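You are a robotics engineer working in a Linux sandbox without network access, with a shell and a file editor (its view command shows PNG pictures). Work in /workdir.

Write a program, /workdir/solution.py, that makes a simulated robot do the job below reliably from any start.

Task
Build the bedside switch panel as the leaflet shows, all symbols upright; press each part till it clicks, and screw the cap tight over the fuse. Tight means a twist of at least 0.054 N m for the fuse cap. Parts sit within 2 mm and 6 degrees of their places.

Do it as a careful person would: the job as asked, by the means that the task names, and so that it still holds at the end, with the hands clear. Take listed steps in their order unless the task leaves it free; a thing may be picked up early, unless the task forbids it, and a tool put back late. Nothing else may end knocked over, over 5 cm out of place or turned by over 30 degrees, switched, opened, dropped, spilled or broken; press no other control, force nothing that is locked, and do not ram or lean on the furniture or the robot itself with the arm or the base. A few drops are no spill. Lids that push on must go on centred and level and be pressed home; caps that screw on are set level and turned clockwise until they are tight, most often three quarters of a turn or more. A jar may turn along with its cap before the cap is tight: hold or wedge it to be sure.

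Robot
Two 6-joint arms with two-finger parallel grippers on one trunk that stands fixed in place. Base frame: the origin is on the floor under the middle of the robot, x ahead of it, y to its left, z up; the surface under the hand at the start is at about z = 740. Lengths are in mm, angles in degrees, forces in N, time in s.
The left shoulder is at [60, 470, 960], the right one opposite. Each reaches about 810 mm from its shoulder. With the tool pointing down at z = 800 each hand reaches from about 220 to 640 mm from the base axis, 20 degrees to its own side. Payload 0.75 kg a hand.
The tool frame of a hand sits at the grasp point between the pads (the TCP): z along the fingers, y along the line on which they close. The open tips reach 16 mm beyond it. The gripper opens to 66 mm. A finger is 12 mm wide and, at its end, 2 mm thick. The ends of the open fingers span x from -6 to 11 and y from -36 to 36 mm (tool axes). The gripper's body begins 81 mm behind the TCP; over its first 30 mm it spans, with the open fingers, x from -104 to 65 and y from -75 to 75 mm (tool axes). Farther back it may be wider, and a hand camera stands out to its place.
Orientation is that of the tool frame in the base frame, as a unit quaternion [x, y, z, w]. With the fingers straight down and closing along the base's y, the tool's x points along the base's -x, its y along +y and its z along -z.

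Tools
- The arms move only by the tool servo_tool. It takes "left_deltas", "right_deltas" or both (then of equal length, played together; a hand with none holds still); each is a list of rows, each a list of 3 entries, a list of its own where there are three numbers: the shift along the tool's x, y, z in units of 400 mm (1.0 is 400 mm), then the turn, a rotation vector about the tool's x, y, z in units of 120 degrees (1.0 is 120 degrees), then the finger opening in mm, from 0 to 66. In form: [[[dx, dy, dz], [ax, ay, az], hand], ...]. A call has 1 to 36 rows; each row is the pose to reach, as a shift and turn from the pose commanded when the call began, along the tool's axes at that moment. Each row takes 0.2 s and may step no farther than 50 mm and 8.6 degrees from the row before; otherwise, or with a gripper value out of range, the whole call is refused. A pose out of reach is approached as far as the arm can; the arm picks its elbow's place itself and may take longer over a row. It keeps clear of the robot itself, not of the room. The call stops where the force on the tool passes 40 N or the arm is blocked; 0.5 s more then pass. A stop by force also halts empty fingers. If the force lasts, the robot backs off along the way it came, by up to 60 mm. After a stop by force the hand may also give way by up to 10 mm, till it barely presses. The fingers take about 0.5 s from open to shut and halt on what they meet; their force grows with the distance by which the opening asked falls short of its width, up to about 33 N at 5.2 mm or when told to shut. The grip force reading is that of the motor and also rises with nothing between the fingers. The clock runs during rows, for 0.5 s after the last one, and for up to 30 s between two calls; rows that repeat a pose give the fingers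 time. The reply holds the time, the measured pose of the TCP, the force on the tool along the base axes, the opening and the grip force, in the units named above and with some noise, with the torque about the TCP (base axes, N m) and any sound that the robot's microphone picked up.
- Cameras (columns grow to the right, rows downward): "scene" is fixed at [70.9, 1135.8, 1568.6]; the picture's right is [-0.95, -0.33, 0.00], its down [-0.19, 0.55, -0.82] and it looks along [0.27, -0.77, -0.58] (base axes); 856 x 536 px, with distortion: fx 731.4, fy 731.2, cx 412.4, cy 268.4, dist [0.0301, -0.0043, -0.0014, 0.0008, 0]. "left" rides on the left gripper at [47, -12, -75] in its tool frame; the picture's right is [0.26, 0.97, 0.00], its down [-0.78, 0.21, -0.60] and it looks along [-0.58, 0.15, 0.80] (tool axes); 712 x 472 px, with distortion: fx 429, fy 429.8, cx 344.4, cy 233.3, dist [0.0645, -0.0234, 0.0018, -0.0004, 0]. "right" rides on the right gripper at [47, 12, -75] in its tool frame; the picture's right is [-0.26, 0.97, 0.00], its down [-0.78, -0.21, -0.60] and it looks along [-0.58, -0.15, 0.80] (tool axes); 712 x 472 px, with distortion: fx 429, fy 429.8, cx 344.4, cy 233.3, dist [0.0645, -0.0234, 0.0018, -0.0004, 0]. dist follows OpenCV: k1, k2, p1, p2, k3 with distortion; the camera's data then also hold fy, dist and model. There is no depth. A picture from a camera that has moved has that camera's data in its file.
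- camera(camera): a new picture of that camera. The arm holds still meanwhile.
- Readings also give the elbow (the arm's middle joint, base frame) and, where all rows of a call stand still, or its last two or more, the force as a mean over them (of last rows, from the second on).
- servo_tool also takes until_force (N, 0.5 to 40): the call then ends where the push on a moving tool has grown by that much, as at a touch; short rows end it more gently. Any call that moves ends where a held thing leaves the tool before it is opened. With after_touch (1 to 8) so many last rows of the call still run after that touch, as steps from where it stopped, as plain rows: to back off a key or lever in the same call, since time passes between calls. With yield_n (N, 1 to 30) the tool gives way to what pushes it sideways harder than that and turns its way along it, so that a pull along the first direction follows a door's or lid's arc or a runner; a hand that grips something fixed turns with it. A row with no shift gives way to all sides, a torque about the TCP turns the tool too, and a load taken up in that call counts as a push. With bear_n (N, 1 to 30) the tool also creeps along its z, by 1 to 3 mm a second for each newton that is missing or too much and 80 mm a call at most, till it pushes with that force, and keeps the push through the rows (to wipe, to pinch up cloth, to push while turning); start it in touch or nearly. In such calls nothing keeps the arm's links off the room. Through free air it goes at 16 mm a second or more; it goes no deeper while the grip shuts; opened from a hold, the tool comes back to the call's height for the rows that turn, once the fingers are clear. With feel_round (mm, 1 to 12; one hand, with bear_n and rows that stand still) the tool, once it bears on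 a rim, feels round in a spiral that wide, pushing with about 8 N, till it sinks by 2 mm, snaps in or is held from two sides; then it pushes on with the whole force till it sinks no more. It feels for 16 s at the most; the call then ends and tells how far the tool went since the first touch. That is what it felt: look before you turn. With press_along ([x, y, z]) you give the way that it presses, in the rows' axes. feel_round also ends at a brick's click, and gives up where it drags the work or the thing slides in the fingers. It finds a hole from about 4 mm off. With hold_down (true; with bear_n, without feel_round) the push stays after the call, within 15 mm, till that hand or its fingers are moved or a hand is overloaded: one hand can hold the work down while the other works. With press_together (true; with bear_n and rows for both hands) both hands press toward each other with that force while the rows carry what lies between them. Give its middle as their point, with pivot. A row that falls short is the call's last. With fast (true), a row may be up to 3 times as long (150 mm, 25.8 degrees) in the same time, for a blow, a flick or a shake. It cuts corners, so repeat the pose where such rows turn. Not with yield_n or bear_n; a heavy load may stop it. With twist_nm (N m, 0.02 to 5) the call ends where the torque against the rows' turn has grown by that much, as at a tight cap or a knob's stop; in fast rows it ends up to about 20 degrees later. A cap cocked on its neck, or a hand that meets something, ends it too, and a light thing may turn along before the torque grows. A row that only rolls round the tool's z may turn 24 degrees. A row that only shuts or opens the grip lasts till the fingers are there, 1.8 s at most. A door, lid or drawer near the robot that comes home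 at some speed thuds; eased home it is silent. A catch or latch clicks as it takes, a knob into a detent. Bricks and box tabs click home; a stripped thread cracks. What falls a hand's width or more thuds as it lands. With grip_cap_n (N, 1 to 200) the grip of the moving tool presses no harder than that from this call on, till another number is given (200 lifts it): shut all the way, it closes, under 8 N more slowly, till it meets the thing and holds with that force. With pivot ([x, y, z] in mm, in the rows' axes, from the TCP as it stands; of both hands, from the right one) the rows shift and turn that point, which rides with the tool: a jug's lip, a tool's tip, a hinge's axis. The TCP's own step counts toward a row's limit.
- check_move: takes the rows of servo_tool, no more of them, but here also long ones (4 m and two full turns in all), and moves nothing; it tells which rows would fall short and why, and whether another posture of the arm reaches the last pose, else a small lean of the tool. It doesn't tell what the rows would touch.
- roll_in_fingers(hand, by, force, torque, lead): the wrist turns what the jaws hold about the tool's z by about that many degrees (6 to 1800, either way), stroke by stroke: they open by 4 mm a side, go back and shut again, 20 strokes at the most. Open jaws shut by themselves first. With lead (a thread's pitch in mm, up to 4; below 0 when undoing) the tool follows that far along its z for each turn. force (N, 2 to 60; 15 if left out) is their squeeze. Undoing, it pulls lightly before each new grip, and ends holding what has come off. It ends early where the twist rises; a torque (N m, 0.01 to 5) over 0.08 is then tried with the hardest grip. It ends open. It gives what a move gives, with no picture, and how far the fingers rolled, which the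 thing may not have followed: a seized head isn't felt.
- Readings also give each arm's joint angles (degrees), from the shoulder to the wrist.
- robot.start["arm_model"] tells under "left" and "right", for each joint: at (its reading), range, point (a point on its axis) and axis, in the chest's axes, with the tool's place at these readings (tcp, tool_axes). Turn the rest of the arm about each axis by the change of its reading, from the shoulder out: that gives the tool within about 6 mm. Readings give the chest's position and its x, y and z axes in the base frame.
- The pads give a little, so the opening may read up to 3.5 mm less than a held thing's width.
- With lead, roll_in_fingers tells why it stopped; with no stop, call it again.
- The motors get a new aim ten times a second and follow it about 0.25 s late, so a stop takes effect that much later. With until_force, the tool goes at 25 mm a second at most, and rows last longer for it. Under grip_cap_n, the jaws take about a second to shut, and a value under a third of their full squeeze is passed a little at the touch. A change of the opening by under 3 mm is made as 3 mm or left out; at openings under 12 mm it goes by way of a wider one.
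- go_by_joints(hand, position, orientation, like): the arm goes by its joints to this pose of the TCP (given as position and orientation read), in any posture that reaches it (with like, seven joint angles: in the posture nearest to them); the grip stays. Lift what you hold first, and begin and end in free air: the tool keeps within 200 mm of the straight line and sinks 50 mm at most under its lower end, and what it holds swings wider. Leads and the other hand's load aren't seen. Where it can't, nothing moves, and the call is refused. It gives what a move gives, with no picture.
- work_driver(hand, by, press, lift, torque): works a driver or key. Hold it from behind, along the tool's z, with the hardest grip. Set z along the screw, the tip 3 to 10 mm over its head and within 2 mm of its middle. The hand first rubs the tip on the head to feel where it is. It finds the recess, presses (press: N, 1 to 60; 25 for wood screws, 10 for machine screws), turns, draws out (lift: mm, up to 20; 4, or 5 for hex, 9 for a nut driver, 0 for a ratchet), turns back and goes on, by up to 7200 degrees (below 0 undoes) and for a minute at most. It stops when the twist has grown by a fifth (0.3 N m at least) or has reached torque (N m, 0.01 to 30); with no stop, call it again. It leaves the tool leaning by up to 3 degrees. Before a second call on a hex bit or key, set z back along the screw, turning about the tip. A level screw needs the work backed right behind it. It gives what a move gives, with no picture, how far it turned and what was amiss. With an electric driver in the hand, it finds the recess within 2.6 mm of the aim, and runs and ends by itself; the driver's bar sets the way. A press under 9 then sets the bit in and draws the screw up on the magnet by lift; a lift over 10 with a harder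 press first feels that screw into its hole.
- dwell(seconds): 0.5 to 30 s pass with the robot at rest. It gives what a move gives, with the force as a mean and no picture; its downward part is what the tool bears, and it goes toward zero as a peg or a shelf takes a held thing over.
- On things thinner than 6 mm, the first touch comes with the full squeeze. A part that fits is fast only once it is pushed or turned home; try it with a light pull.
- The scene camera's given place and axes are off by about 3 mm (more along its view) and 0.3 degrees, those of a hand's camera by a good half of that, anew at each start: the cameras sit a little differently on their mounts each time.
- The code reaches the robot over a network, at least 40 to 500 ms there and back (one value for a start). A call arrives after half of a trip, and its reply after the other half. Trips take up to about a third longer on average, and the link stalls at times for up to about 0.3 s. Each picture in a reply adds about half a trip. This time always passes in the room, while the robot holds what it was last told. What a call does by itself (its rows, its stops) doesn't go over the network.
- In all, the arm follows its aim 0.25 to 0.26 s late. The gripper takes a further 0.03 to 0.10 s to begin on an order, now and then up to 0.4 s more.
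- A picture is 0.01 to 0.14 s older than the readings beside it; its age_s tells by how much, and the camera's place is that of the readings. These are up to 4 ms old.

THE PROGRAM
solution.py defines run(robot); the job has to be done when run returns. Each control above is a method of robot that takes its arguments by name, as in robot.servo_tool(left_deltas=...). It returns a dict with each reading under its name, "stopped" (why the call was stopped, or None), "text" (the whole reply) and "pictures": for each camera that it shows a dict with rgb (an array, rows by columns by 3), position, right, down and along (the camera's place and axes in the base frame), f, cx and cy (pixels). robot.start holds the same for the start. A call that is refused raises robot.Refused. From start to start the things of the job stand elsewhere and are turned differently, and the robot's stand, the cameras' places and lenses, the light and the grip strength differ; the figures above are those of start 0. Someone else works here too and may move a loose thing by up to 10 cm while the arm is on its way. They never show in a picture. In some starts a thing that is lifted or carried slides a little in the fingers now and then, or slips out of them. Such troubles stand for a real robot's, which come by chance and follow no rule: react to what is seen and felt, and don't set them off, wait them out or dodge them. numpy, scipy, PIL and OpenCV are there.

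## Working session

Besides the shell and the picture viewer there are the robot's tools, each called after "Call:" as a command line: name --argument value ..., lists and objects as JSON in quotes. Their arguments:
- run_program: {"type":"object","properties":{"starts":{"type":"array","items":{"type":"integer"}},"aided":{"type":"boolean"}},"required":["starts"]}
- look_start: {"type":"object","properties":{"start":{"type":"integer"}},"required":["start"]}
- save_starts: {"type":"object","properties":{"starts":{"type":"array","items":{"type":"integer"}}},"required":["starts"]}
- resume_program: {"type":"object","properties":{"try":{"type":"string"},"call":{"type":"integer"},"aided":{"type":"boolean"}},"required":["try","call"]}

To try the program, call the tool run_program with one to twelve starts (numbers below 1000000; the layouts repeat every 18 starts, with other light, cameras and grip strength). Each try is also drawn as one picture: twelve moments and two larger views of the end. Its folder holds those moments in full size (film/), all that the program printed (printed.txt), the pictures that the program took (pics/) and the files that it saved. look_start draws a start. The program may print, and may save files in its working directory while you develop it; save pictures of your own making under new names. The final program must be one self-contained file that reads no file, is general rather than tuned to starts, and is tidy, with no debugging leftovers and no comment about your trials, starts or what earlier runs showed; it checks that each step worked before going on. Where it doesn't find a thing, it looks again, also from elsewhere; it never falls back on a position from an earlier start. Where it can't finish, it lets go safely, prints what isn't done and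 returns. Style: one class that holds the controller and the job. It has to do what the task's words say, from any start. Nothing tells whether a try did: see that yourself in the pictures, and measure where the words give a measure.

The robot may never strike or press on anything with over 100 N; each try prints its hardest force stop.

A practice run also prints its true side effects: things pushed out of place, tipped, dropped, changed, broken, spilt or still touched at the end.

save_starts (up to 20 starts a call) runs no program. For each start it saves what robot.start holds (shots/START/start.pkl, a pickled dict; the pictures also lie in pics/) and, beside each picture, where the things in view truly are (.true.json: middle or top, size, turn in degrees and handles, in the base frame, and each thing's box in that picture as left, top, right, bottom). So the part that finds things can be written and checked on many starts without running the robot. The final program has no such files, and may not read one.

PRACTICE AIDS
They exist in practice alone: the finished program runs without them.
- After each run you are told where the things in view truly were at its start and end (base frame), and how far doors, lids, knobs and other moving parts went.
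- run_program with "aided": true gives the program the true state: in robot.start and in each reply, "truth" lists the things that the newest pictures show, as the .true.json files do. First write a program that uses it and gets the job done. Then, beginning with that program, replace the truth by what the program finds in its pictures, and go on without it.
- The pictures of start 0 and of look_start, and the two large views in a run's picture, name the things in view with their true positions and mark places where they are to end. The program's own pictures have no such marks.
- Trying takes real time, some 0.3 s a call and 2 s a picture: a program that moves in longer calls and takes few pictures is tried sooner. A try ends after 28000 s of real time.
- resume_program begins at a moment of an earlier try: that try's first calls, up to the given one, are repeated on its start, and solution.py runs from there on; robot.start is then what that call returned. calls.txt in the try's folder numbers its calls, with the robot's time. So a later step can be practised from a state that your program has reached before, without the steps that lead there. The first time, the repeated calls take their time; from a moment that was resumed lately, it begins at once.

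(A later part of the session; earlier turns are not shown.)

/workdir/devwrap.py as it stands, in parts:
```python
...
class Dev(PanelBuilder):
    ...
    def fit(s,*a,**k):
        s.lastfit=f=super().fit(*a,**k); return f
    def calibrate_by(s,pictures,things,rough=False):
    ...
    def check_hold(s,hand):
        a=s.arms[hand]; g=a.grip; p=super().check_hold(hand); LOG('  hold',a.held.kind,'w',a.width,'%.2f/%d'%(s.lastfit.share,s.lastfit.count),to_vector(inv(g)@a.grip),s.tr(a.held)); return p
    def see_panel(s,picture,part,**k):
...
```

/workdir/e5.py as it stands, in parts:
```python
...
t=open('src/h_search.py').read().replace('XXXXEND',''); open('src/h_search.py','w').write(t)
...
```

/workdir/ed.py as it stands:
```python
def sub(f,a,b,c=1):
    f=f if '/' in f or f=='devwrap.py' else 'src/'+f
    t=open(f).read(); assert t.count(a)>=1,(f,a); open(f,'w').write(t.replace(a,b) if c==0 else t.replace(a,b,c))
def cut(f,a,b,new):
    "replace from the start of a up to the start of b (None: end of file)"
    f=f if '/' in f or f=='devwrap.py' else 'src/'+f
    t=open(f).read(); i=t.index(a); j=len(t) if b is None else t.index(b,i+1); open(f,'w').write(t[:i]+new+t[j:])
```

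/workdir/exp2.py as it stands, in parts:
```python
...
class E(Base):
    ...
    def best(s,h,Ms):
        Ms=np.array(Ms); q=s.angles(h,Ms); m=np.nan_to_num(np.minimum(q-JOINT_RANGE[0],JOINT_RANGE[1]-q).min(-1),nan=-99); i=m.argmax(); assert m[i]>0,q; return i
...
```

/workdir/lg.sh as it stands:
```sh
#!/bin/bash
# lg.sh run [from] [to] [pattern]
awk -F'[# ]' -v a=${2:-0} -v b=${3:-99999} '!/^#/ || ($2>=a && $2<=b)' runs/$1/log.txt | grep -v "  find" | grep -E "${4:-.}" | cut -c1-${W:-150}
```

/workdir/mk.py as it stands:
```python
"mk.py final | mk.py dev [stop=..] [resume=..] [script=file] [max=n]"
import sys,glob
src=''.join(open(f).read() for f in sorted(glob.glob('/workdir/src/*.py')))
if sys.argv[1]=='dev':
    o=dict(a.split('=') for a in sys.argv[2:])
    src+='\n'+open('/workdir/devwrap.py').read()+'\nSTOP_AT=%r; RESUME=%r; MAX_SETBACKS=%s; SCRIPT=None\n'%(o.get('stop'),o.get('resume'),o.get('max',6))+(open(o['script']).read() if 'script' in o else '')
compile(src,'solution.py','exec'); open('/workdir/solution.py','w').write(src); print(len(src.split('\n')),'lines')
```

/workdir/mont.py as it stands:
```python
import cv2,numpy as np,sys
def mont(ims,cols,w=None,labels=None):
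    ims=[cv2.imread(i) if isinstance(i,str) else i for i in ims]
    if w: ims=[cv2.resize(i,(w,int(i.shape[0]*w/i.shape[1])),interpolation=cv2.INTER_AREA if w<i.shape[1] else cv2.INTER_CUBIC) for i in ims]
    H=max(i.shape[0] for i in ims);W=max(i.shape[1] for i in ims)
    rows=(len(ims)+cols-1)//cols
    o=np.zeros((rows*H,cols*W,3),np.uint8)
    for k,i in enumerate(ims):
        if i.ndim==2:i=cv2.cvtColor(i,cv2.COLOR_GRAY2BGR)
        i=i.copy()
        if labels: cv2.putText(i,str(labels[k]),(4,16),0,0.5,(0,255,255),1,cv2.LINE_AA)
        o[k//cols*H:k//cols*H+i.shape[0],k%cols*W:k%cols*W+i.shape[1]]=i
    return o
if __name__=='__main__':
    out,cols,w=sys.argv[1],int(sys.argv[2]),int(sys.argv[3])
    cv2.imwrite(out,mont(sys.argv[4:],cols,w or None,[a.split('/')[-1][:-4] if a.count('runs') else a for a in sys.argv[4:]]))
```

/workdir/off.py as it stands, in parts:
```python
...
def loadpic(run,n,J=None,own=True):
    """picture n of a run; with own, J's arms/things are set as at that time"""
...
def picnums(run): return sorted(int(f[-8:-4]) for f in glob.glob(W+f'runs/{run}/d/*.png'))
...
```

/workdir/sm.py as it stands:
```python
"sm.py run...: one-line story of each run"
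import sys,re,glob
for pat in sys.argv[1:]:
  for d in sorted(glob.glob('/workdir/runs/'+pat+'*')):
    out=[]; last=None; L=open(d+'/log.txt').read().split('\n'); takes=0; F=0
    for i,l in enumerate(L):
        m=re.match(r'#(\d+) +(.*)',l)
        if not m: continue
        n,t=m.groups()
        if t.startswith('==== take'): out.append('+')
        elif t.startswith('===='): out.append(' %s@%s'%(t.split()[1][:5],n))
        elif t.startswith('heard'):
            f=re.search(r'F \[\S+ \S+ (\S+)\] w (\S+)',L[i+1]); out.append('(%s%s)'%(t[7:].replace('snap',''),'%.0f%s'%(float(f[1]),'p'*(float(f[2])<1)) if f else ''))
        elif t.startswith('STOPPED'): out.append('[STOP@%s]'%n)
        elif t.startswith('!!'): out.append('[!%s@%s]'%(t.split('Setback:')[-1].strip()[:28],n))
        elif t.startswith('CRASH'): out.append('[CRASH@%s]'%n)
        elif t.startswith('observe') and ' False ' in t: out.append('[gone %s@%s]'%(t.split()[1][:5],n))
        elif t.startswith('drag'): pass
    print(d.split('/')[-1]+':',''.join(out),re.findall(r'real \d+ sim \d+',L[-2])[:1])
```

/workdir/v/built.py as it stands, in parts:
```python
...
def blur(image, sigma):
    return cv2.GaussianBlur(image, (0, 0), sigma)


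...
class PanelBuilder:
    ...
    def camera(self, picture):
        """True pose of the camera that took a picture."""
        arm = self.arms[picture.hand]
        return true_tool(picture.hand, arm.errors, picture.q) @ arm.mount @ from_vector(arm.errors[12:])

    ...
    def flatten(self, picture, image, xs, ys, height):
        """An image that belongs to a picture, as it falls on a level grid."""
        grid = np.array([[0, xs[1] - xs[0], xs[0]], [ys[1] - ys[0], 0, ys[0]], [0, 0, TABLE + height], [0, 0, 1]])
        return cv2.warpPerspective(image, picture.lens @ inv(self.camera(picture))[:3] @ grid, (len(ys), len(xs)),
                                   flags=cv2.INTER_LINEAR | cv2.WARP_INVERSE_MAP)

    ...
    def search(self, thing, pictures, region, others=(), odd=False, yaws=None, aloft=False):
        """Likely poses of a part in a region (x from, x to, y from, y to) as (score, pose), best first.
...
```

Call:
run_program --starts '[29,39,40,41]' --aided true

```text
start 29: the program ran to its end; ended at 1629 s after 1037 calls; force stops 0; side effects: none; picture: runs/073_start29/film.png
truly, at the start (base frame, mm): switch panel base middle [491.0, 46.0, 766.0], turned -179.0 degrees; fuse middle [390.0, -258.0, 756.0], turned -90.0 degrees; grid frame middle [593.0, 298.0, 745.0], turned -88.0 degrees; light switch middle [363.0, 410.0, 751.0], turned -63.0 degrees; light switch middle [292.0, -164.0, 751.0], turned 110.0 degrees; lamp switch middle [349.0, 181.0, 751.0], turned 20.0 degrees; cooling switch middle [351.0, -87.0, 751.0], turned -23.0 degrees; fan regulator middle [401.0, -158.0, 761.0], turned 7.0 degrees; socket module middle [342.0, 341.0, 755.0], turned -6.0 degrees; charger module middle [421.0, 217.0, 751.0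], turned 120.0 degrees; privacy switch middle [346.0, 259.0, 751.0], turned -37.0 degrees; housekeeping switch middle [418.0, 304.0, 751.0], turned -148.0 degrees; fuse holder middle [300.0, 75.0, 751.0], turned 119.0 degrees; fuse cap middle [340.0, 7.0, 749.0], turned 150.0 degrees; cover plate middle [548.0, -187.0, 745.0], turned 80.0 degrees; regulator knob middle [298.0, -378.0, 747.0], turned 118.0 degrees
truly, at the end (base frame, mm): switch panel base middle [375.0, 75.0, 766.0], turned -161.0 degrees; grid frame middle [375.0, 75.0, 793.0], turned -161.0 degrees; light switch middle [440.0, 60.0, 795.0], turned -161.0 degrees; light switch middle [418.0, 53.0, 795.0], turned -161.0 degrees; lamp switch middle [397.0, 46.0, 795.0], turned -162.0 degrees; cooling switch middle [376.0, 39.0, 795.0], turned -161.0 degrees; fan regulator middle [344.0, 28.0, 798.0], turned -161.0 degrees; socket module middle [406.0, 123.0, 793.0], turned -161.0 degrees; charger module middle [374.0, 112.0, 793.0], turned -161.0 degrees; privacy switch middle [353.0, 105.0, 795.0], turned -161.0 degrees; housekeeping switch middle [332.0, 98.0, 795.0], turned -161.0 degrees; fuse holder middle [311.0, 90.0, 795.0], turned -161.0 degrees; fuse cap middle [311.0, 90.0, 818.0], turned -42.0 degrees; cover plate middle [375.0, 75.0, 799.0], turned 19.0 degrees; regulator knob middle [344.0, 28.0, 816.0], turned -73.0 degrees; vane middle [327.0, -532.0, 778.0], turned -90.0 degrees
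frame the panel is not as it was
The panel is built.

start 39: the program ran to its end; ended at 1354 s after 873 calls; force stops 0; side effects: none; picture: runs/073_start39/film.png
truly, at the start (base frame, mm): switch panel base middle [598.0, -30.0, 766.0], turned -92.0 degrees; fuse middle [428.0, -327.0, 756.0], turned -75.0 degrees; grid frame middle [638.0, 263.0, 745.0], turned -177.0 degrees; light switch middle [346.0, 385.0, 751.0], turned -80.0 degrees; light switch middle [319.0, -225.0, 751.0], turned -57.0 degrees; lamp switch middle [464.0, -30.0, 751.0], turned 165.0 degrees; cooling switch middle [343.0, 53.0, 751.0], turned 83.0 degrees; fan regulator middle [395.0, -163.0, 761.0], turned 38.0 degrees; socket module middle [337.0, 135.0, 755.0], turned -174.0 degrees; charger module middle [404.0, -8.0, 751.0], turned 10.0 degrees; privacy switch middle [419.0, 321.0, 751.0], turned 176.0 degrees; housekeeping switch middle [437.0, 66.0, 751.0], turned -8.0 degrees; fuse holder middle [351.0, 226.0, 751.0], turned -65.0 degrees; fuse cap middle [326.0, -128.0, 749.0], turned 143.0 degrees; cover plate middle [571.0, -273.0, 745.0], turned 82.0 degrees; regulator knob middle [605.0, -219.0, 752.0], turned -159.0 degrees
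truly, at the end (base frame, mm): switch panel base middle [362.0, -11.0, 766.0], turned -85.0 degrees; fuse middle [332.0, -70.0, 811.0], turned -61.0 degrees; grid frame middle [362.0, -11.0, 793.0], turned -85.0 degrees; cooling switch middle [398.0, -20.0, 795.0], turned -85.0 degrees; fan regulator middle [401.0, -53.0, 798.0], turned -85.0 degrees; housekeeping switch middle [330.0, -48.0, 795.0], turned -85.0 degrees; fuse holder middle [332.0, -70.0, 795.0], turned -85.0 degrees; fuse cap middle [332.0, -70.0, 818.0], turned 96.0 degrees; cover plate middle [362.0, -11.0, 799.0], turned 95.0 degrees; vane middle [378.0, -538.0, 778.0], turned -90.0 degrees; vane middle [378.0, -582.0, 778.0], turned -90.0 degrees; vane middle [458.0, -538.0, 778.0], turned -90.0 degrees; pickle pot middle [424.0, 467.0, 759.0], turned -90.0 degrees; vane middle [458.0, -582.0, 778.0], turned -90.0 degrees; vane block middle [499.0, -560.0, 747.0], turned -90.0 degrees; breakfast box inner wall middle [489.0, 551.0, 741.0], turned to -0.0 degrees (shut 90.0, open 0.0)
truly, parts that move: breakfast box inner wall turns from 90 (shut) to 0 (open) degrees: -0 at the start, -0 to -0 on the way, -0 at the end
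base it slipped out of the fingers
The panel is built.

start 40: the program ran to its end; ended at 1657 s after 910 calls; force stops 0; side effects: none; picture: runs/073_start40/film.png
truly, at the start (base frame, mm): switch panel base middle [552.0, -8.0, 766.0], turned -83.0 degrees; fuse middle [360.0, -325.0, 756.0], turned -91.0 degrees; grid frame middle [516.0, 228.0, 745.0], turned 92.0 degrees; light switch middle [453.0, 381.0, 751.0], turned -86.0 degrees; light switch middle [375.0, -160.0, 751.0], turned 180.0 degrees; lamp switch middle [397.0, 65.0, 751.0], turned 23.0 degrees; cooling switch middle [385.0, 354.0, 751.0], turned 74.0 degrees; fan regulator middle [286.0, -204.0, 761.0], turned -154.0 degrees; socket module middle [355.0, 229.0, 755.0], turned -84.0 degrees; charger module middle [392.0, -15.0, 751.0], turned 68.0 degrees; privacy switch middle [295.0, 68.0, 751.0], turned 107.0 degrees; housekeeping switch middle [367.0, -85.0, 751.0], turned 25.0 degrees; fuse cap middle [325.0, -377.0, 748.0], turned 178.0 degrees; cover plate middle [536.0, -247.0, 745.0], turned 92.0 degrees; regulator knob middle [384.0, -229.0, 747.0], turned -178.0 degrees; pickle pot middle [374.0, 467.0, 759.0], turned -90.0 degrees
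truly, at the end (base frame, mm): switch panel base middle [340.0, -16.0, 766.0], turned -96.0 degrees; fuse middle [300.0, -68.0, 811.0], turned -121.0 degrees; grid frame middle [340.0, -16.0, 793.0], turned -96.0 degrees; light switch middle [378.0, 14.0, 795.0], turned -96.0 degrees; light switch middle [380.0, 37.0, 795.0], turned -96.0 degrees; lamp switch middle [376.0, -8.0, 795.0], turned -96.0 degrees; cooling switch middle [374.0, -31.0, 795.0], turned -96.0 degrees; fan regulator middle [370.0, -64.0, 798.0], turned -96.0 degrees; socket module middle [310.0, 32.0, 793.0], turned -96.0 degrees; charger module middle [306.0, -1.0, 793.0], turned -96.0 degrees; privacy switch middle [304.0, -24.0, 795.0], turned -96.0 degrees; housekeeping switch middle [302.0, -46.0, 795.0], turned -96.0 degrees; fuse holder middle [300.0, -68.0, 795.0], turned -96.0 degrees; fuse cap middle [300.0, -68.0, 818.0], turned -65.0 degrees; cover plate middle [340.0, -16.0, 799.0], turned 84.0 degrees; regulator knob middle [370.0, -64.0, 816.0], turned 143.0 degrees
truly, parts that move: breakfast box left front ear turns from 90 (shut) to 0 (open) degrees: -0 at the start, -0 to -0 on the way, -0 at the end
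cooling the panel is not as it was
The panel is built.

start 41: the program ran to its end; ended at 1628 s after 880 calls; force stops 1, the hardest at 40 N; side effects: none; picture: runs/073_start41/film.png
truly, at the start (base frame, mm): switch panel base middle [579.0, 10.0, 766.0], turned -82.0 degrees; fuse middle [432.0, -276.0, 756.0], turned -94.0 degrees; grid frame middle [581.0, 264.0, 745.0], turned -91.0 degrees; light switch middle [410.0, 292.0, 751.0], turned 20.0 degrees; light switch middle [372.0, -187.0, 751.0], turned 142.0 degrees; lamp switch middle [409.0, 14.0, 751.0], turned 99.0 degrees; cooling switch middle [411.0, -115.0, 751.0], turned -90.0 degrees; fan regulator middle [334.0, 92.0, 761.0], turned -166.0 degrees; socket module middle [433.0, 80.0, 755.0], turned 20.0 degrees; charger module middle [339.0, -20.0, 751.0], turned -113.0 degrees; privacy switch middle [405.0, 171.0, 751.0], turned 118.0 degrees; housekeeping switch middle [405.0, -50.0, 751.0], turned 163.0 degrees; fuse holder middle [312.0, 278.0, 751.0], turned 17.0 degrees; fuse cap middle [437.0, -345.0, 749.0], turned -166.0 degrees; cover plate middle [563.0, -294.0, 745.0], turned -100.0 degrees; regulator knob middle [577.0, -280.0, 757.0], turned -72.0 degrees
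truly, at the end (base frame, mm): switch panel base middle [374.0, 20.0, 766.0], turned -75.0 degrees; fuse middle [355.0, -43.0, 811.0], turned 7.0 degrees; grid frame middle [374.0, 20.0, 793.0], turned -75.0 degrees; light switch middle [394.0, 83.0, 795.0], turned -75.0 degrees; light switch middle [400.0, 61.0, 795.0], turned -76.0 degrees; lamp switch middle [405.0, 40.0, 795.0], turned -76.0 degrees; cooling switch middle [411.0, 18.0, 795.0], turned -76.0 degrees; fan regulator middle [420.0, -15.0, 798.0], turned -75.0 degrees; socket module middle [329.0, 55.0, 793.0], turned -76.0 degrees; charger module middle [338.0, 22.0, 793.0], turned -76.0 degrees; privacy switch middle [343.0, 0.0, 795.0], turned -75.0 degrees; housekeeping switch middle [349.0, -22.0, 795.0], turned -76.0 degrees; fuse holder middle [355.0, -43.0, 795.0], turned -75.0 degrees; fuse cap middle [355.0, -43.0, 818.0], turned -75.0 degrees; cover plate middle [374.0, 20.0, 799.0], turned -75.0 degrees; regulator knob middle [420.0, -15.0, 816.0], turned -3.0 degrees
base the fingers missed it
The panel is built.
```

```bash
cd /workdir; python3 sm.py 073; grep FINAL runs/073*/log.txt
```

```text
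073_start29:  surve@0 base@76+++ frame@151 inser@168[!the panel is not as it was@172]+[gone frame@256] inser@275() light@292++ inser@329(26p) light@359+ inser@383(24) lamp@402 inser@412(26p) cooli@439++ inser@474(18) regul@492 inser@498(27) socke@517 inser@525(23) charg@546++ inser@583(31p) priva@614++ inser@651(24p) house@680+ inser@701() holde@718++ inser@751(33p) cover@779 inser@787(20p) fuse@825 inser@832 cap@845 inser@854 turn@862 knob@995 inser@1005(30p) clear@1033 end@1037 end@1037 ['real 1809 sim 1629']
073_start39:  surve@0 base@75[STOP@82][!it slipped out of the finger@82]+++++++ frame@204+ inser@224(30p) light@253++ inser@285(22) light@300++ inser@333(24) lamp@349+ inser@370(25) cooli@389 inser@395(20) regul@410 inser@419(28) socke@438 inser@447(22) charg@464 inser@471(32p) priva@500++ inser@531(21) house@548 inser@556(19p) holde@582+ inser@599(27p) cover@626+ inser@651(26p) fuse@679 inser@687 cap@698 inser@704 turn@711 knob@845 inser@854(24) clear@869 end@873 end@873 ['real 1528 sim 1354']
073_start40:  surve@0 base@75++++ frame@166 inser@174(37p) light@209++ inser@242(20p) light@271++ inser@304(30p) lamp@331 inser@336(30p) cooli@364+ inser@383[!the panel is not as it was@385]+ inser@410(29) regul@427 inser@435(23) socke@453 inser@462(21) charg@477+ inser@501(15) priva@518 inser@525(20) house@540+ inser@558() holde@574++ inser@608(31p) cover@638 inser@645(23p) fuse@682 inser@689 cap@704+ inser@725 turn@734 knob@883 inser@891(24) clear@906 end@910 end@910 ['real 1785 sim 1657']
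073_start41:  surve@0 base@75+++++[!the fingers missed it@153]++[gone lamp@169]+ frame@230 inser@239(33p) light@276++ inser@304(22) light@317+ inser@336(24) lamp@353 inser@358(22) cooli@374+ inser@394(28) regul@413 inser@419(29p) socke@449 inser@456(18) charg@474+ inser@502(22) priva@520+ inser@539() house@555+ inser@575(21) holde@592++ inser@621(26) cover@638+ inser@657(28p) fuse@684 inser@689 cap@704 inser@709 turn@715[STOP@716] knob@855 inser@863(11) clear@876 end@880 end@880 ['real 1710 sim 1628']
runs/073_start29/log.txt:#1035 FINAL []
runs/073_start39/log.txt:#871 FINAL []
runs/073_start40/log.txt:#908 FINAL []
runs/073_start41/log.txt:#878 FINAL []
```

```bash
cd /workdir; W=150 ./lg.sh 073_start29 168 280 | grep -v slide; echo; W=150 ./lg.sh 073_start39 75 100 | grep -v slide | head -12; echo; W=150 ./lg.sh 073_start40 383 400 | grep -v slide | head
```

```text
#168 ==== insert frame real 485 sim 331
#170   hold frame w 28.4 0.30/239 [-1.4 0.3 -0.3 0.2 -2.3 0.6] | true frame d=[34.4 19.4 2.3] y-160 t2 z803.0
#170   aim 0.47/41 panel moved [-0.1 0.2 0.4 0.0 -0.0 0.1]
#172   aim 0.36/129 panel moved [0.0 -0.4 0.4 0.0 -0.0 0.1]
#172 !! SETBACK <run_path>.Setback: the panel is not as it was
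#229   observe base True 0.83/542 [370.7 76.7 0.0] y-160.1 t0.0  moved 11.2 0.0 | true base d=[-8.5 4.2 0.0] y-160 t0 z740.0
#232   hold frame w 28.4 0.19/238 [0.0 -0.0 0.0 0.0 -0.0 -0.0] | true frame d=[-53.7 4.4 6.9] y-1 t5 z749.0
#236 berth [365.0 60.0 0.0] y-160.1 t0.0
#254 calibrate 6 share 1.00 ['[370.5 76.5 0.0] y-160.1 t0.0']
#254 ==== take frame real 665 sim 480
#254   plan frame left lean 0 q [11.0 43.0 83.0 3.0 51.0 11.0] -> None 0.0s
#256   observe frame False 0.54/387 [550.4 368.9 0.0] y0.0 t0.0  moved 0.0 0.0 | true frame d=[-54.6 4.9 0.5] y-1 t0 z740.0
#266   observe frame True 0.83/999 [595.0 368.6 -0.0] y-0.8 t0.0  moved 0.3 0.0 | true frame d=[-10.0 4.6 0.4] y-1 t0 z740.0
#266   plan frame left lean 12 q [11.0 48.0 75.0 0.0 43.0 11.0] -> None 0.0s
#268   observe frame True 0.78/328 [594.5 368.2 -0.0] y-0.7 t0.0  moved 0.6 0.1 | true frame d=[-10.5 4.2 0.4] y-1 t0 z740.0
#275 ==== insert frame real 695 sim 516
#277   hold frame w 28.4 0.81/198 [-0.1 0.4 0.2 -0.3 -0.0 -0.5] | true frame d=[-8.6 3.1 0.2] y-161 t1 z805.0
#277   aim 0.71/37 panel moved [-0.1 0.4 0.6 -0.0 0.0 -0.3]
#279   aim 0.82/131 panel moved [0.7 0.1 0.2 0.0 -0.0 -0.0]

#75   observe cap True 0.70/151 [330.8 -132.3 0.0] y-0.9 t0.0 known moved 0.4 3.8 | true cap d=[4.8 -4.3 0.5] y143 t0 z740.0
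#75 ==== base real 299 sim 146
#75 berth [380.0 -15.0 0.0] y-90.0 t0.0
#75   drag right [-17.3 -72.0 51.4] -> [381.0 -10.0 0.0] y-86.1 t0.0
#75   plan regulator right lean 0 q [42.0 35.0 94.0 2.0 52.0 2.0] -> [415.0 -215.0 0.0] y-80.0 t0.0 1.3s
#77   observe regulator True 0.89/145 [400.0 -168.5 -0.0] y37.8 t0.0 known moved 0.6 0.0 | true regulator d=[5.0 -5.5 -0.0] y38 t0 z740.0
#82    STOPPED stopped in row 6 (right hand): the held thing left the tool; the commanded pose is now the measured one
#82 !! SETBACK <run_path>.Setback: it slipped out of the fingers
#82 berth [380.0 -15.0 0.0] y-90.0 t0.0
#82   drag right [-17.3 -72.0 51.4] -> [381.0 -10.0 0.0] y-86.1 t0.0
#82 ==== take cap real 328 sim 168
#82   plan cap right lean 0 q [51.0 34.0 100.0 2.0 47.0 25.0] -> [400.0 -260.0 0.0] y-120.0 t0.0 5.6s

#383 ==== insert cooling real 849 sim 759
#385   hold cooling w 43.8 0.77/129 [1.7 -1.0 -0.6 -0.7 -0.9 -0.6] | true cooling d=[-5.6 2.1 0.5] y-97 t0 z821.0
#385   aim 0.46/174 panel moved [0.1 -3.4 0.6 -0.1 0.0 0.7]
#385 !! SETBACK <run_path>.Setback: the panel is not as it was
#396   observe base True 0.82/1693 [338.9 -9.0 0.0] y-96.0 t0.0  moved 0.1 0.1 | true base d=[-5.6 2.0 9.7] y-96 t0 z740.0
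#399   hold cooling w 43.8 0.78/130 [-0.8 1.4 -0.5 0.0 -0.6 0.4] | true cooling d=[-6.3 2.0 -0.9] y81 t1 z761.0
```

```bash
cd /workdir; python3 - <<'E'
import re,glob,numpy as np,collections
S=collections.defaultdict(list); A=[]
for f in sorted(glob.glob('runs/0[67]*/log.txt')):
    if int(f[5:8])<64: continue
    mode=''
    for l in open(f):
        if '====' in l: mode=l.split()[2]
        m=re.search(r'hold (\w+) w \S+ (\S+)/(\d+) .*d=\[(\S+) (\S+) (\S+)\] y\S+ t(\d+)',l)
        if m and mode=='insert': S[m[1]].append((float(m[2]),f[5:16]+l.split()[0],int(m[7])))
        m=re.search(r'aim (\S+)/(\d+)',l)
        if m and int(m[2])>=60: A.append((float(m[1]),int(m[2]),f[5:16]+l.split()[0]))
for k,v in S.items(): v.sort(); print(k,len(v),'low',sum(x[0]<=.45 for x in v),'median',np.median([x[0] for x in v]),v[:4])
A.sort(); print(len(A),A[:16])
E
```

```text
frame 43 low 4 median 0.82 [(0.19, '073_start29#232', 5), (0.2, '069_start14#184', 1), (0.3, '067_start7/#314', 6), (0.3, '073_start29#170', 2)]
light 68 low 1 median 0.775 [(0.29, '067_start7/#491', 0), (0.64, '066_start7/#431', 0), (0.64, '071_start35#314', 1), (0.64, '073_start29#385', 1)]
lamp 34 low 3 median 0.705 [(0.23, '067_start7/#552', 2), (0.25, '069_start19#358', 0), (0.34, '070_start23#317', 0), (0.6, '066_start15#392', 0)]
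cooling 33 low 2 median 0.73 [(0.17, '072_start38#367', 0), (0.37, '070_start18#358', 0), (0.63, '067_start7/#577', 0), (0.64, '066_start4/#354', 1)]
regulator 31 low 0 median 0.72 [(0.61, '064_start17#449', 1), (0.62, '071_start32#498', 0), (0.62, '073_start29#500', 0), (0.63, '069_start19#424', 0)]
socket 33 low 0 median 0.85 [(0.72, '071_start35#558', 2), (0.75, '066_start15#490', 0), (0.75, '072_start38#425', 0), (0.76, '068_start12#460', 0)]
charger 33 low 0 median 0.84 [(0.7, '071_start32#635', 2), (0.72, '069_start19#500', 1), (0.74, '067_start7/#686', 0), (0.75, '067_start9/#433', 0)]
privacy 30 low 0 median 0.76 [(0.63, '069_start19#552', 1), (0.64, '071_start35#669', 2), (0.67, '067_start15#664', 0), (0.67, '072_start37#559', 0)]
housekeeping 30 low 1 median 0.695 [(0.25, '069_start19#579', 4), (0.6, '064_start15#579', 0), (0.6, '073_start39#558', 0), (0.62, '066_start15#596', 3)]
holder 33 low 3 median 0.77 [(0.33, '072_start37#624', 2), (0.34, '071_start35#756', 0), (0.38, '068_start12#625', 0), (0.67, '070_start23#574', 0)]
cover 30 low 0 median 0.93 [(0.65, '069_start19#672', 0), (0.74, '070_start23#639', 1), (0.76, '069_start14#740', 4), (0.79, '069_start19#683', 1)]
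fuse 31 low 30 median 0.35 [(0.15, '071_start32#896', 0), (0.23, '067_start9/#583', 1), (0.23, '070_start18#673', 0), (0.24, '073_start41#691', 0)]
cap 27 low 10 median 0.63 [(0.18, '071_start32#928', 0), (0.21, '067_start9/#603', 0), (0.23, '070_start23#692', 0), (0.25, '073_start41#712', 0)]
knob 27 low 2 median 0.73 [(0.18, '071_start32#1081', 0), (0.4, '072_start37#876', 1), (0.62, '066_start4/#897', 0), (0.62, '073_start29#1007', 0)]
838 [(0.19, 81, '067_start15#284'), (0.23, 142, '068_start12#189'), (0.36, 129, '073_start29#172'), (0.38, 144, '070_start23#574'), (0.46, 174, '073_start40#385'), (0.48, 109, '070_start29#182'), (0.52, 79, '067_start10#297'), (0.52, 132, '071_start32#958'), (0.53, 72, '067_start10#353'), (0.53, 149, '067_start7/#840'), (0.54, 78, '067_start10#365'), (0.55, 71, '067_start10#765'), (0.55, 161, '072_start36#438'), (0.56, 77, '067_start10#330'), (0.56, 124, '071_start32#1029'), (0.56, 316, '067_start15#740')]
```

```bash
cd /workdir; python3 - <<'E'
import cv2,glob,numpy as np
a=cv2.imread(sorted(glob.glob('runs/073_start41/d/*.png'))[-1]); b=cv2.imread('runs/073_start41/d/0002.png')
f=sorted(glob.glob('runs/073_start41/d/*.png')); print([x[-8:-4] for x in f[:12]])
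cv2.imwrite('v/m.png',np.hstack([cv2.resize(a[0:300,120:560],None,fx=1.6,fy=1.6,interpolation=cv2.INTER_CUBIC),cv2.resize(cv2.imread(f[1]),(724,480))]))
E
```

```text
['0003', '0005', '0007', '0009', '0011', '0013', '0015', '0017', '0019', '0021', '0023', '0026'][ WARN:0@0.063] global loadsave.cpp:275 findDecoder imread_('runs/073_start41/d/0002.png'): can't open/read file: check file path/integrity
```

View /workdir/v/m.png

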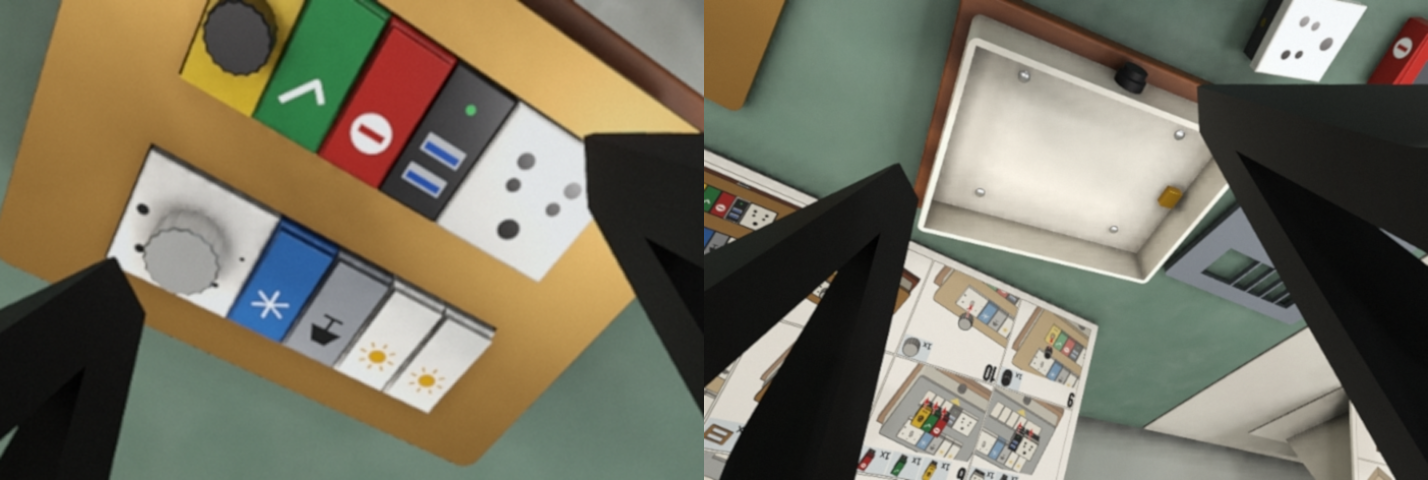

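```bash
cd /workdir; cat > an40.py <<'E'
from off import *
out=[]
for i in range(18):
    runs=[r for r in sorted(glob.glob('runs/0[5-7]*_start*')) if int(r.split('start')[1])%18==i and os.path.exists(r+'/d/0005.png')] if (os:=__import__('os')) else 0
    run=runs[-1][5:]; best=None
    for n in picnums(run)[:34]:
        J,p=loadpic(run,n); xs=np.arange(690,1000,1.); ys=np.arange(-450,550,1.)
        m=J.flatten(p,p.mask,xs,ys,0); f=lambda c:cv2.blur(J.flatten(p,p.likes(c)*p.mask,xs,ys,0),(50,50))
        s=np.minimum(np.minimum(f('red'),f('blue')),f('green'))*(cv2.blur(m,(110,110))>.93)
        k=np.unravel_index(s.argmax(),s.shape); sc=s.max()*(1000/norm(J.camera(p)[:3,3]-[xs[k[0]],ys[k[1]],740]))**.5
        if best is None or sc>best[0]: best=(sc,J.flatten(p,p.rgb,np.arange(-55,55,.55)+xs[k[0]],np.arange(-65,65,.55)+ys[k[1]],0)[::-1,::-1,::-1].copy())
    im=cv2.resize(best[1],(236,200)); cv2.putText(im,str(i),(2,16),0,.6,(255,0,255),2); out.append(im)
cv2.imwrite('v/m.png',np.vstack([np.hstack(out[k:k+6]) for k in (0,6,12)]))
E
timeout 550 python3 an40.py
```

```text
(no output)
```

View /workdir/v/m.png

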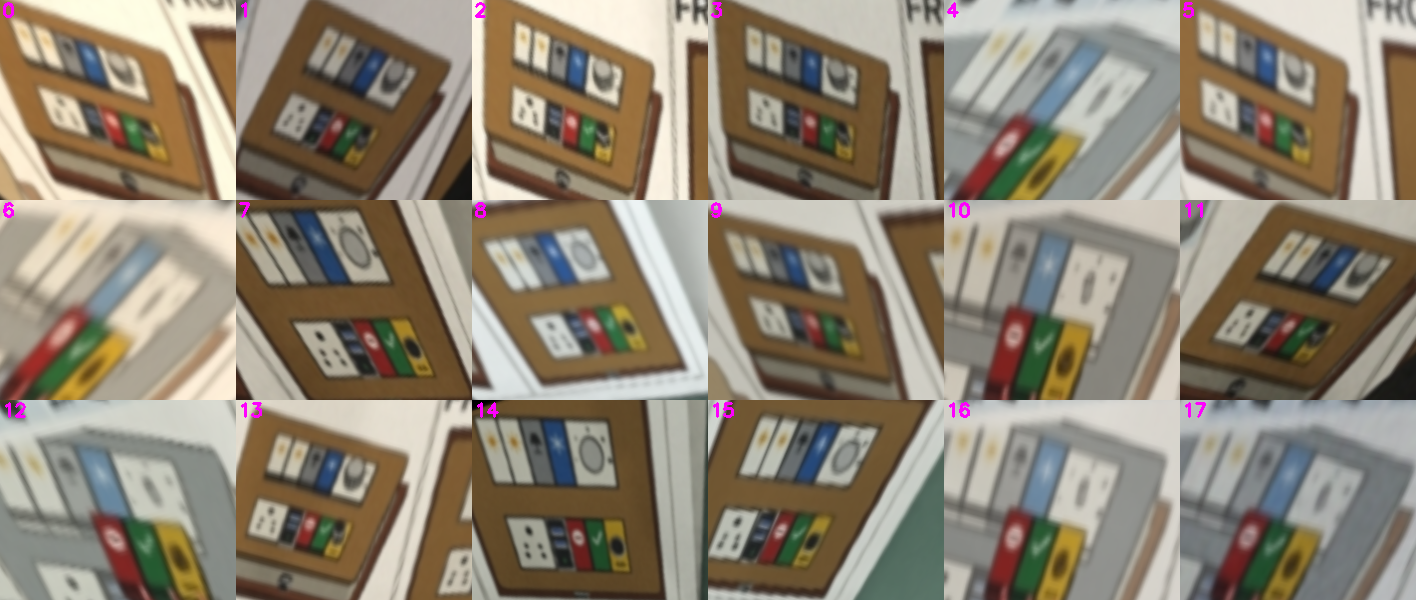

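```bash
cd /workdir; cp -r src src_bak_073; python3 - <<'E'
from ed import *
sub('devwrap.py',"s.lastfit=f=super().fit(*a,**k); return f","s.lastfit=f=super().fit(*a,**k); s.topfit=max(getattr(s,'topfit',f),f,key=lambda f:f.share); return f")
sub('devwrap.py',"g=a.grip; p=super().check_hold(hand);","g=a.grip; s.topfit=Record(share=-1); p=super().check_hold(hand); s.lastfit=s.topfit;")
E
python3 mk.py dev max=14
```

```text
2202 lines
```

Call:
run_program --starts '[42,43,44,45]' --aided true

```text
start 42: the program ran to its end; ended at 1973 s after 1261 calls; force stops 0; side effects: none; picture: runs/074_start42/film.png
truly, at the start (base frame, mm): switch panel base middle [547.0, -44.0, 766.0], turned -86.0 degrees; fuse middle [370.0, -336.0, 756.0], turned -104.0 degrees; grid frame middle [535.0, 213.0, 745.0], turned -132.0 degrees; light switch middle [383.0, -14.0, 751.0], turned 136.0 degrees; light switch middle [382.0, -421.0, 751.0], turned -79.0 degrees; lamp switch middle [322.0, 127.0, 751.0], turned 27.0 degrees; cooling switch middle [314.0, 328.0, 751.0], turned -120.0 degrees; fan regulator middle [536.0, -239.0, 761.0], turned 13.0 degrees; socket module middle [342.0, 215.0, 755.0], turned -120.0 degrees; charger module middle [417.0, -191.0, 751.0], turned -22.0 degrees; privacy switch middle [370.0, 62.0, 751.0], turned 102.0 degrees; housekeeping switch middle [298.0, 7.0, 751.0], turned 117.0 degrees; fuse holder middle [343.0, -90.0, 751.0], turned 153.0 degrees; fuse cap middle [331.0, -206.0, 749.0], turned 50.0 degrees; cover plate middle [544.0, -383.0, 745.0], turned 7.0 degrees; regulator knob middle [492.0, -348.0, 751.0], turned -22.0 degrees
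truly, at the end (base frame, mm): switch panel base middle [341.0, -14.0, 766.0], turned -83.0 degrees; fuse middle [370.0, -336.0, 756.0], turned -104.0 degrees; grid frame middle [341.0, -14.0, 793.0], turned -83.0 degrees; light switch middle [369.0, 45.0, 795.0], turned -83.0 degrees; light switch middle [371.0, 23.0, 795.0], turned -83.0 degrees; lamp switch middle [374.0, 1.0, 795.0], turned -83.0 degrees; cooling switch middle [377.0, -22.0, 795.0], turned -83.0 degrees; fan regulator middle [381.0, -55.0, 798.0], turned -83.0 degrees; socket module middle [301.0, 26.0, 793.0], turned -83.0 degrees; charger module middle [303.0, -167.0, 751.0], turned 34.0 degrees; privacy switch middle [458.0, 308.0, 751.0], turned 40.0 degrees; housekeeping switch middle [277.0, -199.0, 758.0], turned -40.0 degrees; fuse holder middle [412.0, -260.0, 751.0], turned 140.0 degrees; cover plate middle [544.0, -383.0, 745.0], turned 7.0 degrees; vane middle [327.0, -588.0, 778.0], turned -90.0 degrees; vane middle [407.0, -588.0, 778.0], turned -90.0 degrees
truly, parts that move: breakfast box left front ear turns from 90 (shut) to 0 (open) degrees: -0 at the start, -0 to -0 on the way, -0 at the end
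charger it could not be made out
charger it could not be made out
charger it could not be made out
charger it could not be made out
charger it could not be made out
charger it could not be made out
charger it could not be made out
Not fitted: charger, privacy, housekeeping, holder, cover, fuse, cap, knob

start 43: the program ran to its end; ended at 1699 s after 936 calls; force stops 1, the hardest at 40 N; side effects: none; picture: runs/074_start43/film.png
truly, at the start (base frame, mm): switch panel base middle [600.0, -76.0, 766.0], turned -88.0 degrees; fuse middle [418.0, -411.0, 756.0], turned -72.0 degrees; grid frame middle [566.0, 185.0, 745.0], turned 130.0 degrees; light switch middle [317.0, 103.0, 751.0], turned 95.0 degrees; light switch middle [348.0, -322.0, 751.0], turned -111.0 degrees; lamp switch middle [390.0, 104.0, 751.0], turned 98.0 degrees; cooling switch middle [332.0, 31.0, 751.0], turned 0.0 degrees; fan regulator middle [329.0, -209.0, 761.0], turned 126.0 degrees; socket module middle [323.0, -36.0, 755.0], turned -92.0 degrees; charger module middle [437.0, -164.0, 751.0], turned 83.0 degrees; privacy switch middle [407.0, -24.0, 751.0], turned 106.0 degrees; housekeeping switch middle [421.0, -97.0, 751.0], turned 121.0 degrees; fuse holder middle [389.0, 181.0, 751.0], turned -41.0 degrees; fuse cap middle [558.0, -222.0, 748.0], turned -115.0 degrees; cover plate middle [606.0, -339.0, 745.0], turned -117.0 degrees; regulator knob middle [542.0, -332.0, 757.0], turned -112.0 degrees
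truly, at the end (base frame, mm): switch panel base middle [369.0, -44.0, 766.0], turned -86.0 degrees; fuse middle [337.0, -102.0, 811.0], turned 1.0 degrees; grid frame middle [369.0, -44.0, 793.0], turned -86.0 degrees; light switch middle [401.0, -8.0, 795.0], turned -86.0 degrees; lamp switch middle [403.0, -31.0, 795.0], turned -86.0 degrees; cooling switch middle [404.0, -53.0, 795.0], turned -87.0 degrees; fan regulator middle [407.0, -87.0, 798.0], turned -86.0 degrees; charger module middle [333.0, -35.0, 793.0], turned -86.0 degrees; privacy switch middle [335.0, -58.0, 795.0], turned -86.0 degrees; housekeeping switch middle [336.0, -80.0, 795.0], turned -86.0 degrees; fuse holder middle [337.0, -103.0, 795.0], turned -86.0 degrees; fuse cap middle [337.0, -103.0, 818.0], turned 24.0 degrees; cover plate middle [369.0, -44.0, 799.0], turned -86.0 degrees; regulator knob middle [407.0, -87.0, 816.0], turned -156.0 degrees; breakfast box left front ear middle [362.0, 508.0, 741.0], turned to -0.0 degrees (shut 90.0, open 0.0); vane middle [378.0, -638.0, 778.0], turned -90.0 degrees
truly, parts that move: breakfast box left front ear turns from 90 (shut) to 0 (open) degrees: -0 at the start, -0 to -0 on the way, -0 at the end; breakfast box wall top turns from 90 (shut) to 0 (open) degrees: -0 at the start, -0 to -0 on the way, -0 at the end; breakfast box front wall turns from 90 (shut) to 0 (open) degrees: -0 at the start, -0 to -0 on the way, -0 at the end; breakfast box left side turns from 90 (shut) to 0 (open) degrees: 0 at the start, 0 to 0 on the way, 0 at the end
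The panel is built.

start 44: the program ran to its end; ended at 1685 s after 949 calls; force stops 0; side effects: none; picture: runs/074_start44/film.png
truly, at the start (base frame, mm): switch panel base middle [586.0, 119.0, 766.0], turned -14.0 degrees; fuse middle [410.0, -194.0, 756.0], turned -95.0 degrees; grid frame middle [572.0, 361.0, 745.0], turned -166.0 degrees; light switch middle [393.0, 232.0, 751.0], turned -26.0 degrees; light switch middle [320.0, 13.0, 751.0], turned -166.0 degrees; lamp switch middle [387.0, 73.0, 751.0], turned -5.0 degrees; cooling switch middle [346.0, 141.0, 751.0], turned -16.0 degrees; fan regulator middle [371.0, -306.0, 761.0], turned 62.0 degrees; socket module middle [410.0, 385.0, 755.0], turned 114.0 degrees; charger module middle [329.0, -92.0, 751.0], turned 135.0 degrees; privacy switch middle [358.0, 463.0, 751.0], turned -149.0 degrees; housekeeping switch middle [415.0, 140.0, 751.0], turned -158.0 degrees; fuse holder middle [420.0, -29.0, 751.0], turned -9.0 degrees; fuse cap middle [331.0, -186.0, 759.0], turned -119.0 degrees; cover plate middle [586.0, -185.0, 745.0], turned -75.0 degrees; regulator knob middle [578.0, -194.0, 757.0], turned 94.0 degrees
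truly, at the end (base frame, mm): switch panel base middle [371.0, 26.0, 766.0], turned -89.0 degrees; fuse middle [337.0, -31.0, 811.0], turned -90.0 degrees; grid frame middle [371.0, 26.0, 793.0], turned -89.0 degrees; light switch middle [405.0, 60.0, 795.0], turned -89.0 degrees; light switch middle [405.0, 83.0, 795.0], turned -89.0 degrees; lamp switch middle [406.0, 38.0, 795.0], turned -89.0 degrees; cooling switch middle [406.0, 15.0, 795.0], turned -90.0 degrees; fan regulator middle [407.0, -18.0, 798.0], turned -89.0 degrees; socket module middle [335.0, 70.0, 793.0], turned -89.0 degrees; charger module middle [336.0, 37.0, 793.0], turned -89.0 degrees; privacy switch middle [336.0, 14.0, 795.0], turned -89.0 degrees; housekeeping switch middle [337.0, -8.0, 795.0], turned -88.0 degrees; fuse holder middle [337.0, -31.0, 795.0], turned -89.0 degrees; fuse cap middle [337.0, -31.0, 818.0], turned -123.0 degrees; cover plate middle [371.0, 26.0, 799.0], turned -89.0 degrees; regulator knob middle [407.0, -18.0, 816.0], turned 88.0 degrees
The panel is built.

start 45: the program ran to its end; ended at 1606 s after 917 calls; force stops 0; side effects: none; picture: runs/074_start45/film.png
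truly, at the start (base frame, mm): switch panel base middle [601.0, 118.0, 766.0], turned -84.0 degrees; fuse middle [432.0, -238.0, 756.0], turned -92.0 degrees; grid frame middle [613.0, 367.0, 745.0], turned 84.0 degrees; light switch middle [436.0, 296.0, 751.0], turned 26.0 degrees; light switch middle [347.0, 8.0, 751.0], turned -107.0 degrees; lamp switch middle [474.0, 376.0, 751.0], turned 86.0 degrees; cooling switch middle [464.0, -100.0, 751.0], turned -17.0 degrees; fan regulator middle [445.0, 32.0, 761.0], turned -90.0 degrees; socket module middle [320.0, 404.0, 755.0], turned -20.0 degrees; charger module middle [457.0, 116.0, 751.0], turned -97.0 degrees; privacy switch middle [401.0, 428.0, 751.0], turned 49.0 degrees; housekeeping switch middle [422.0, 210.0, 751.0], turned -96.0 degrees; fuse holder middle [375.0, -77.0, 751.0], turned 171.0 degrees; fuse cap middle [528.0, -35.0, 749.0], turned -179.0 degrees; cover plate middle [609.0, -174.0, 745.0], turned -76.0 degrees; regulator knob middle [370.0, -169.0, 747.0], turned 106.0 degrees
truly, at the end (base frame, mm): switch panel base middle [360.0, 19.0, 766.0], turned -89.0 degrees; fuse middle [432.0, -238.0, 756.0], turned -92.0 degrees; grid frame middle [360.0, 19.0, 793.0], turned -89.0 degrees; light switch middle [395.0, 54.0, 795.0], turned -89.0 degrees; light switch middle [394.0, 76.0, 795.0], turned -89.0 degrees; lamp switch middle [395.0, 31.0, 795.0], turned -89.0 degrees; cooling switch middle [396.0, 9.0, 795.0], turned -89.0 degrees; fan regulator middle [396.0, -25.0, 798.0], turned -88.0 degrees; charger module middle [369.0, 337.0, 751.0], turned -120.0 degrees; privacy switch middle [401.0, 428.0, 751.0], turned 49.0 degrees; housekeeping switch middle [352.0, 210.0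, 758.0], turned 97.0 degrees; fuse holder middle [501.0, -248.0, 751.0], turned 79.0 degrees; fuse cap middle [322.0, -160.0, 749.0], turned -77.0 degrees; cover plate middle [609.0, -174.0, 745.0], turned -76.0 degrees; regulator knob middle [370.0, -169.0, 747.0], turned 106.0 degrees; vane middle [377.0, -482.0, 778.0], turned -90.0 degrees
socket it does not go down
socket it is nowhere to be seen
socket there is no way to take it
socket there is no way to take it
socket there is no way to take it
socket there is no way to take it
socket there is no way to take it
Not fitted: socket, charger, privacy, housekeeping, holder, cover, fuse, cap, knob
```

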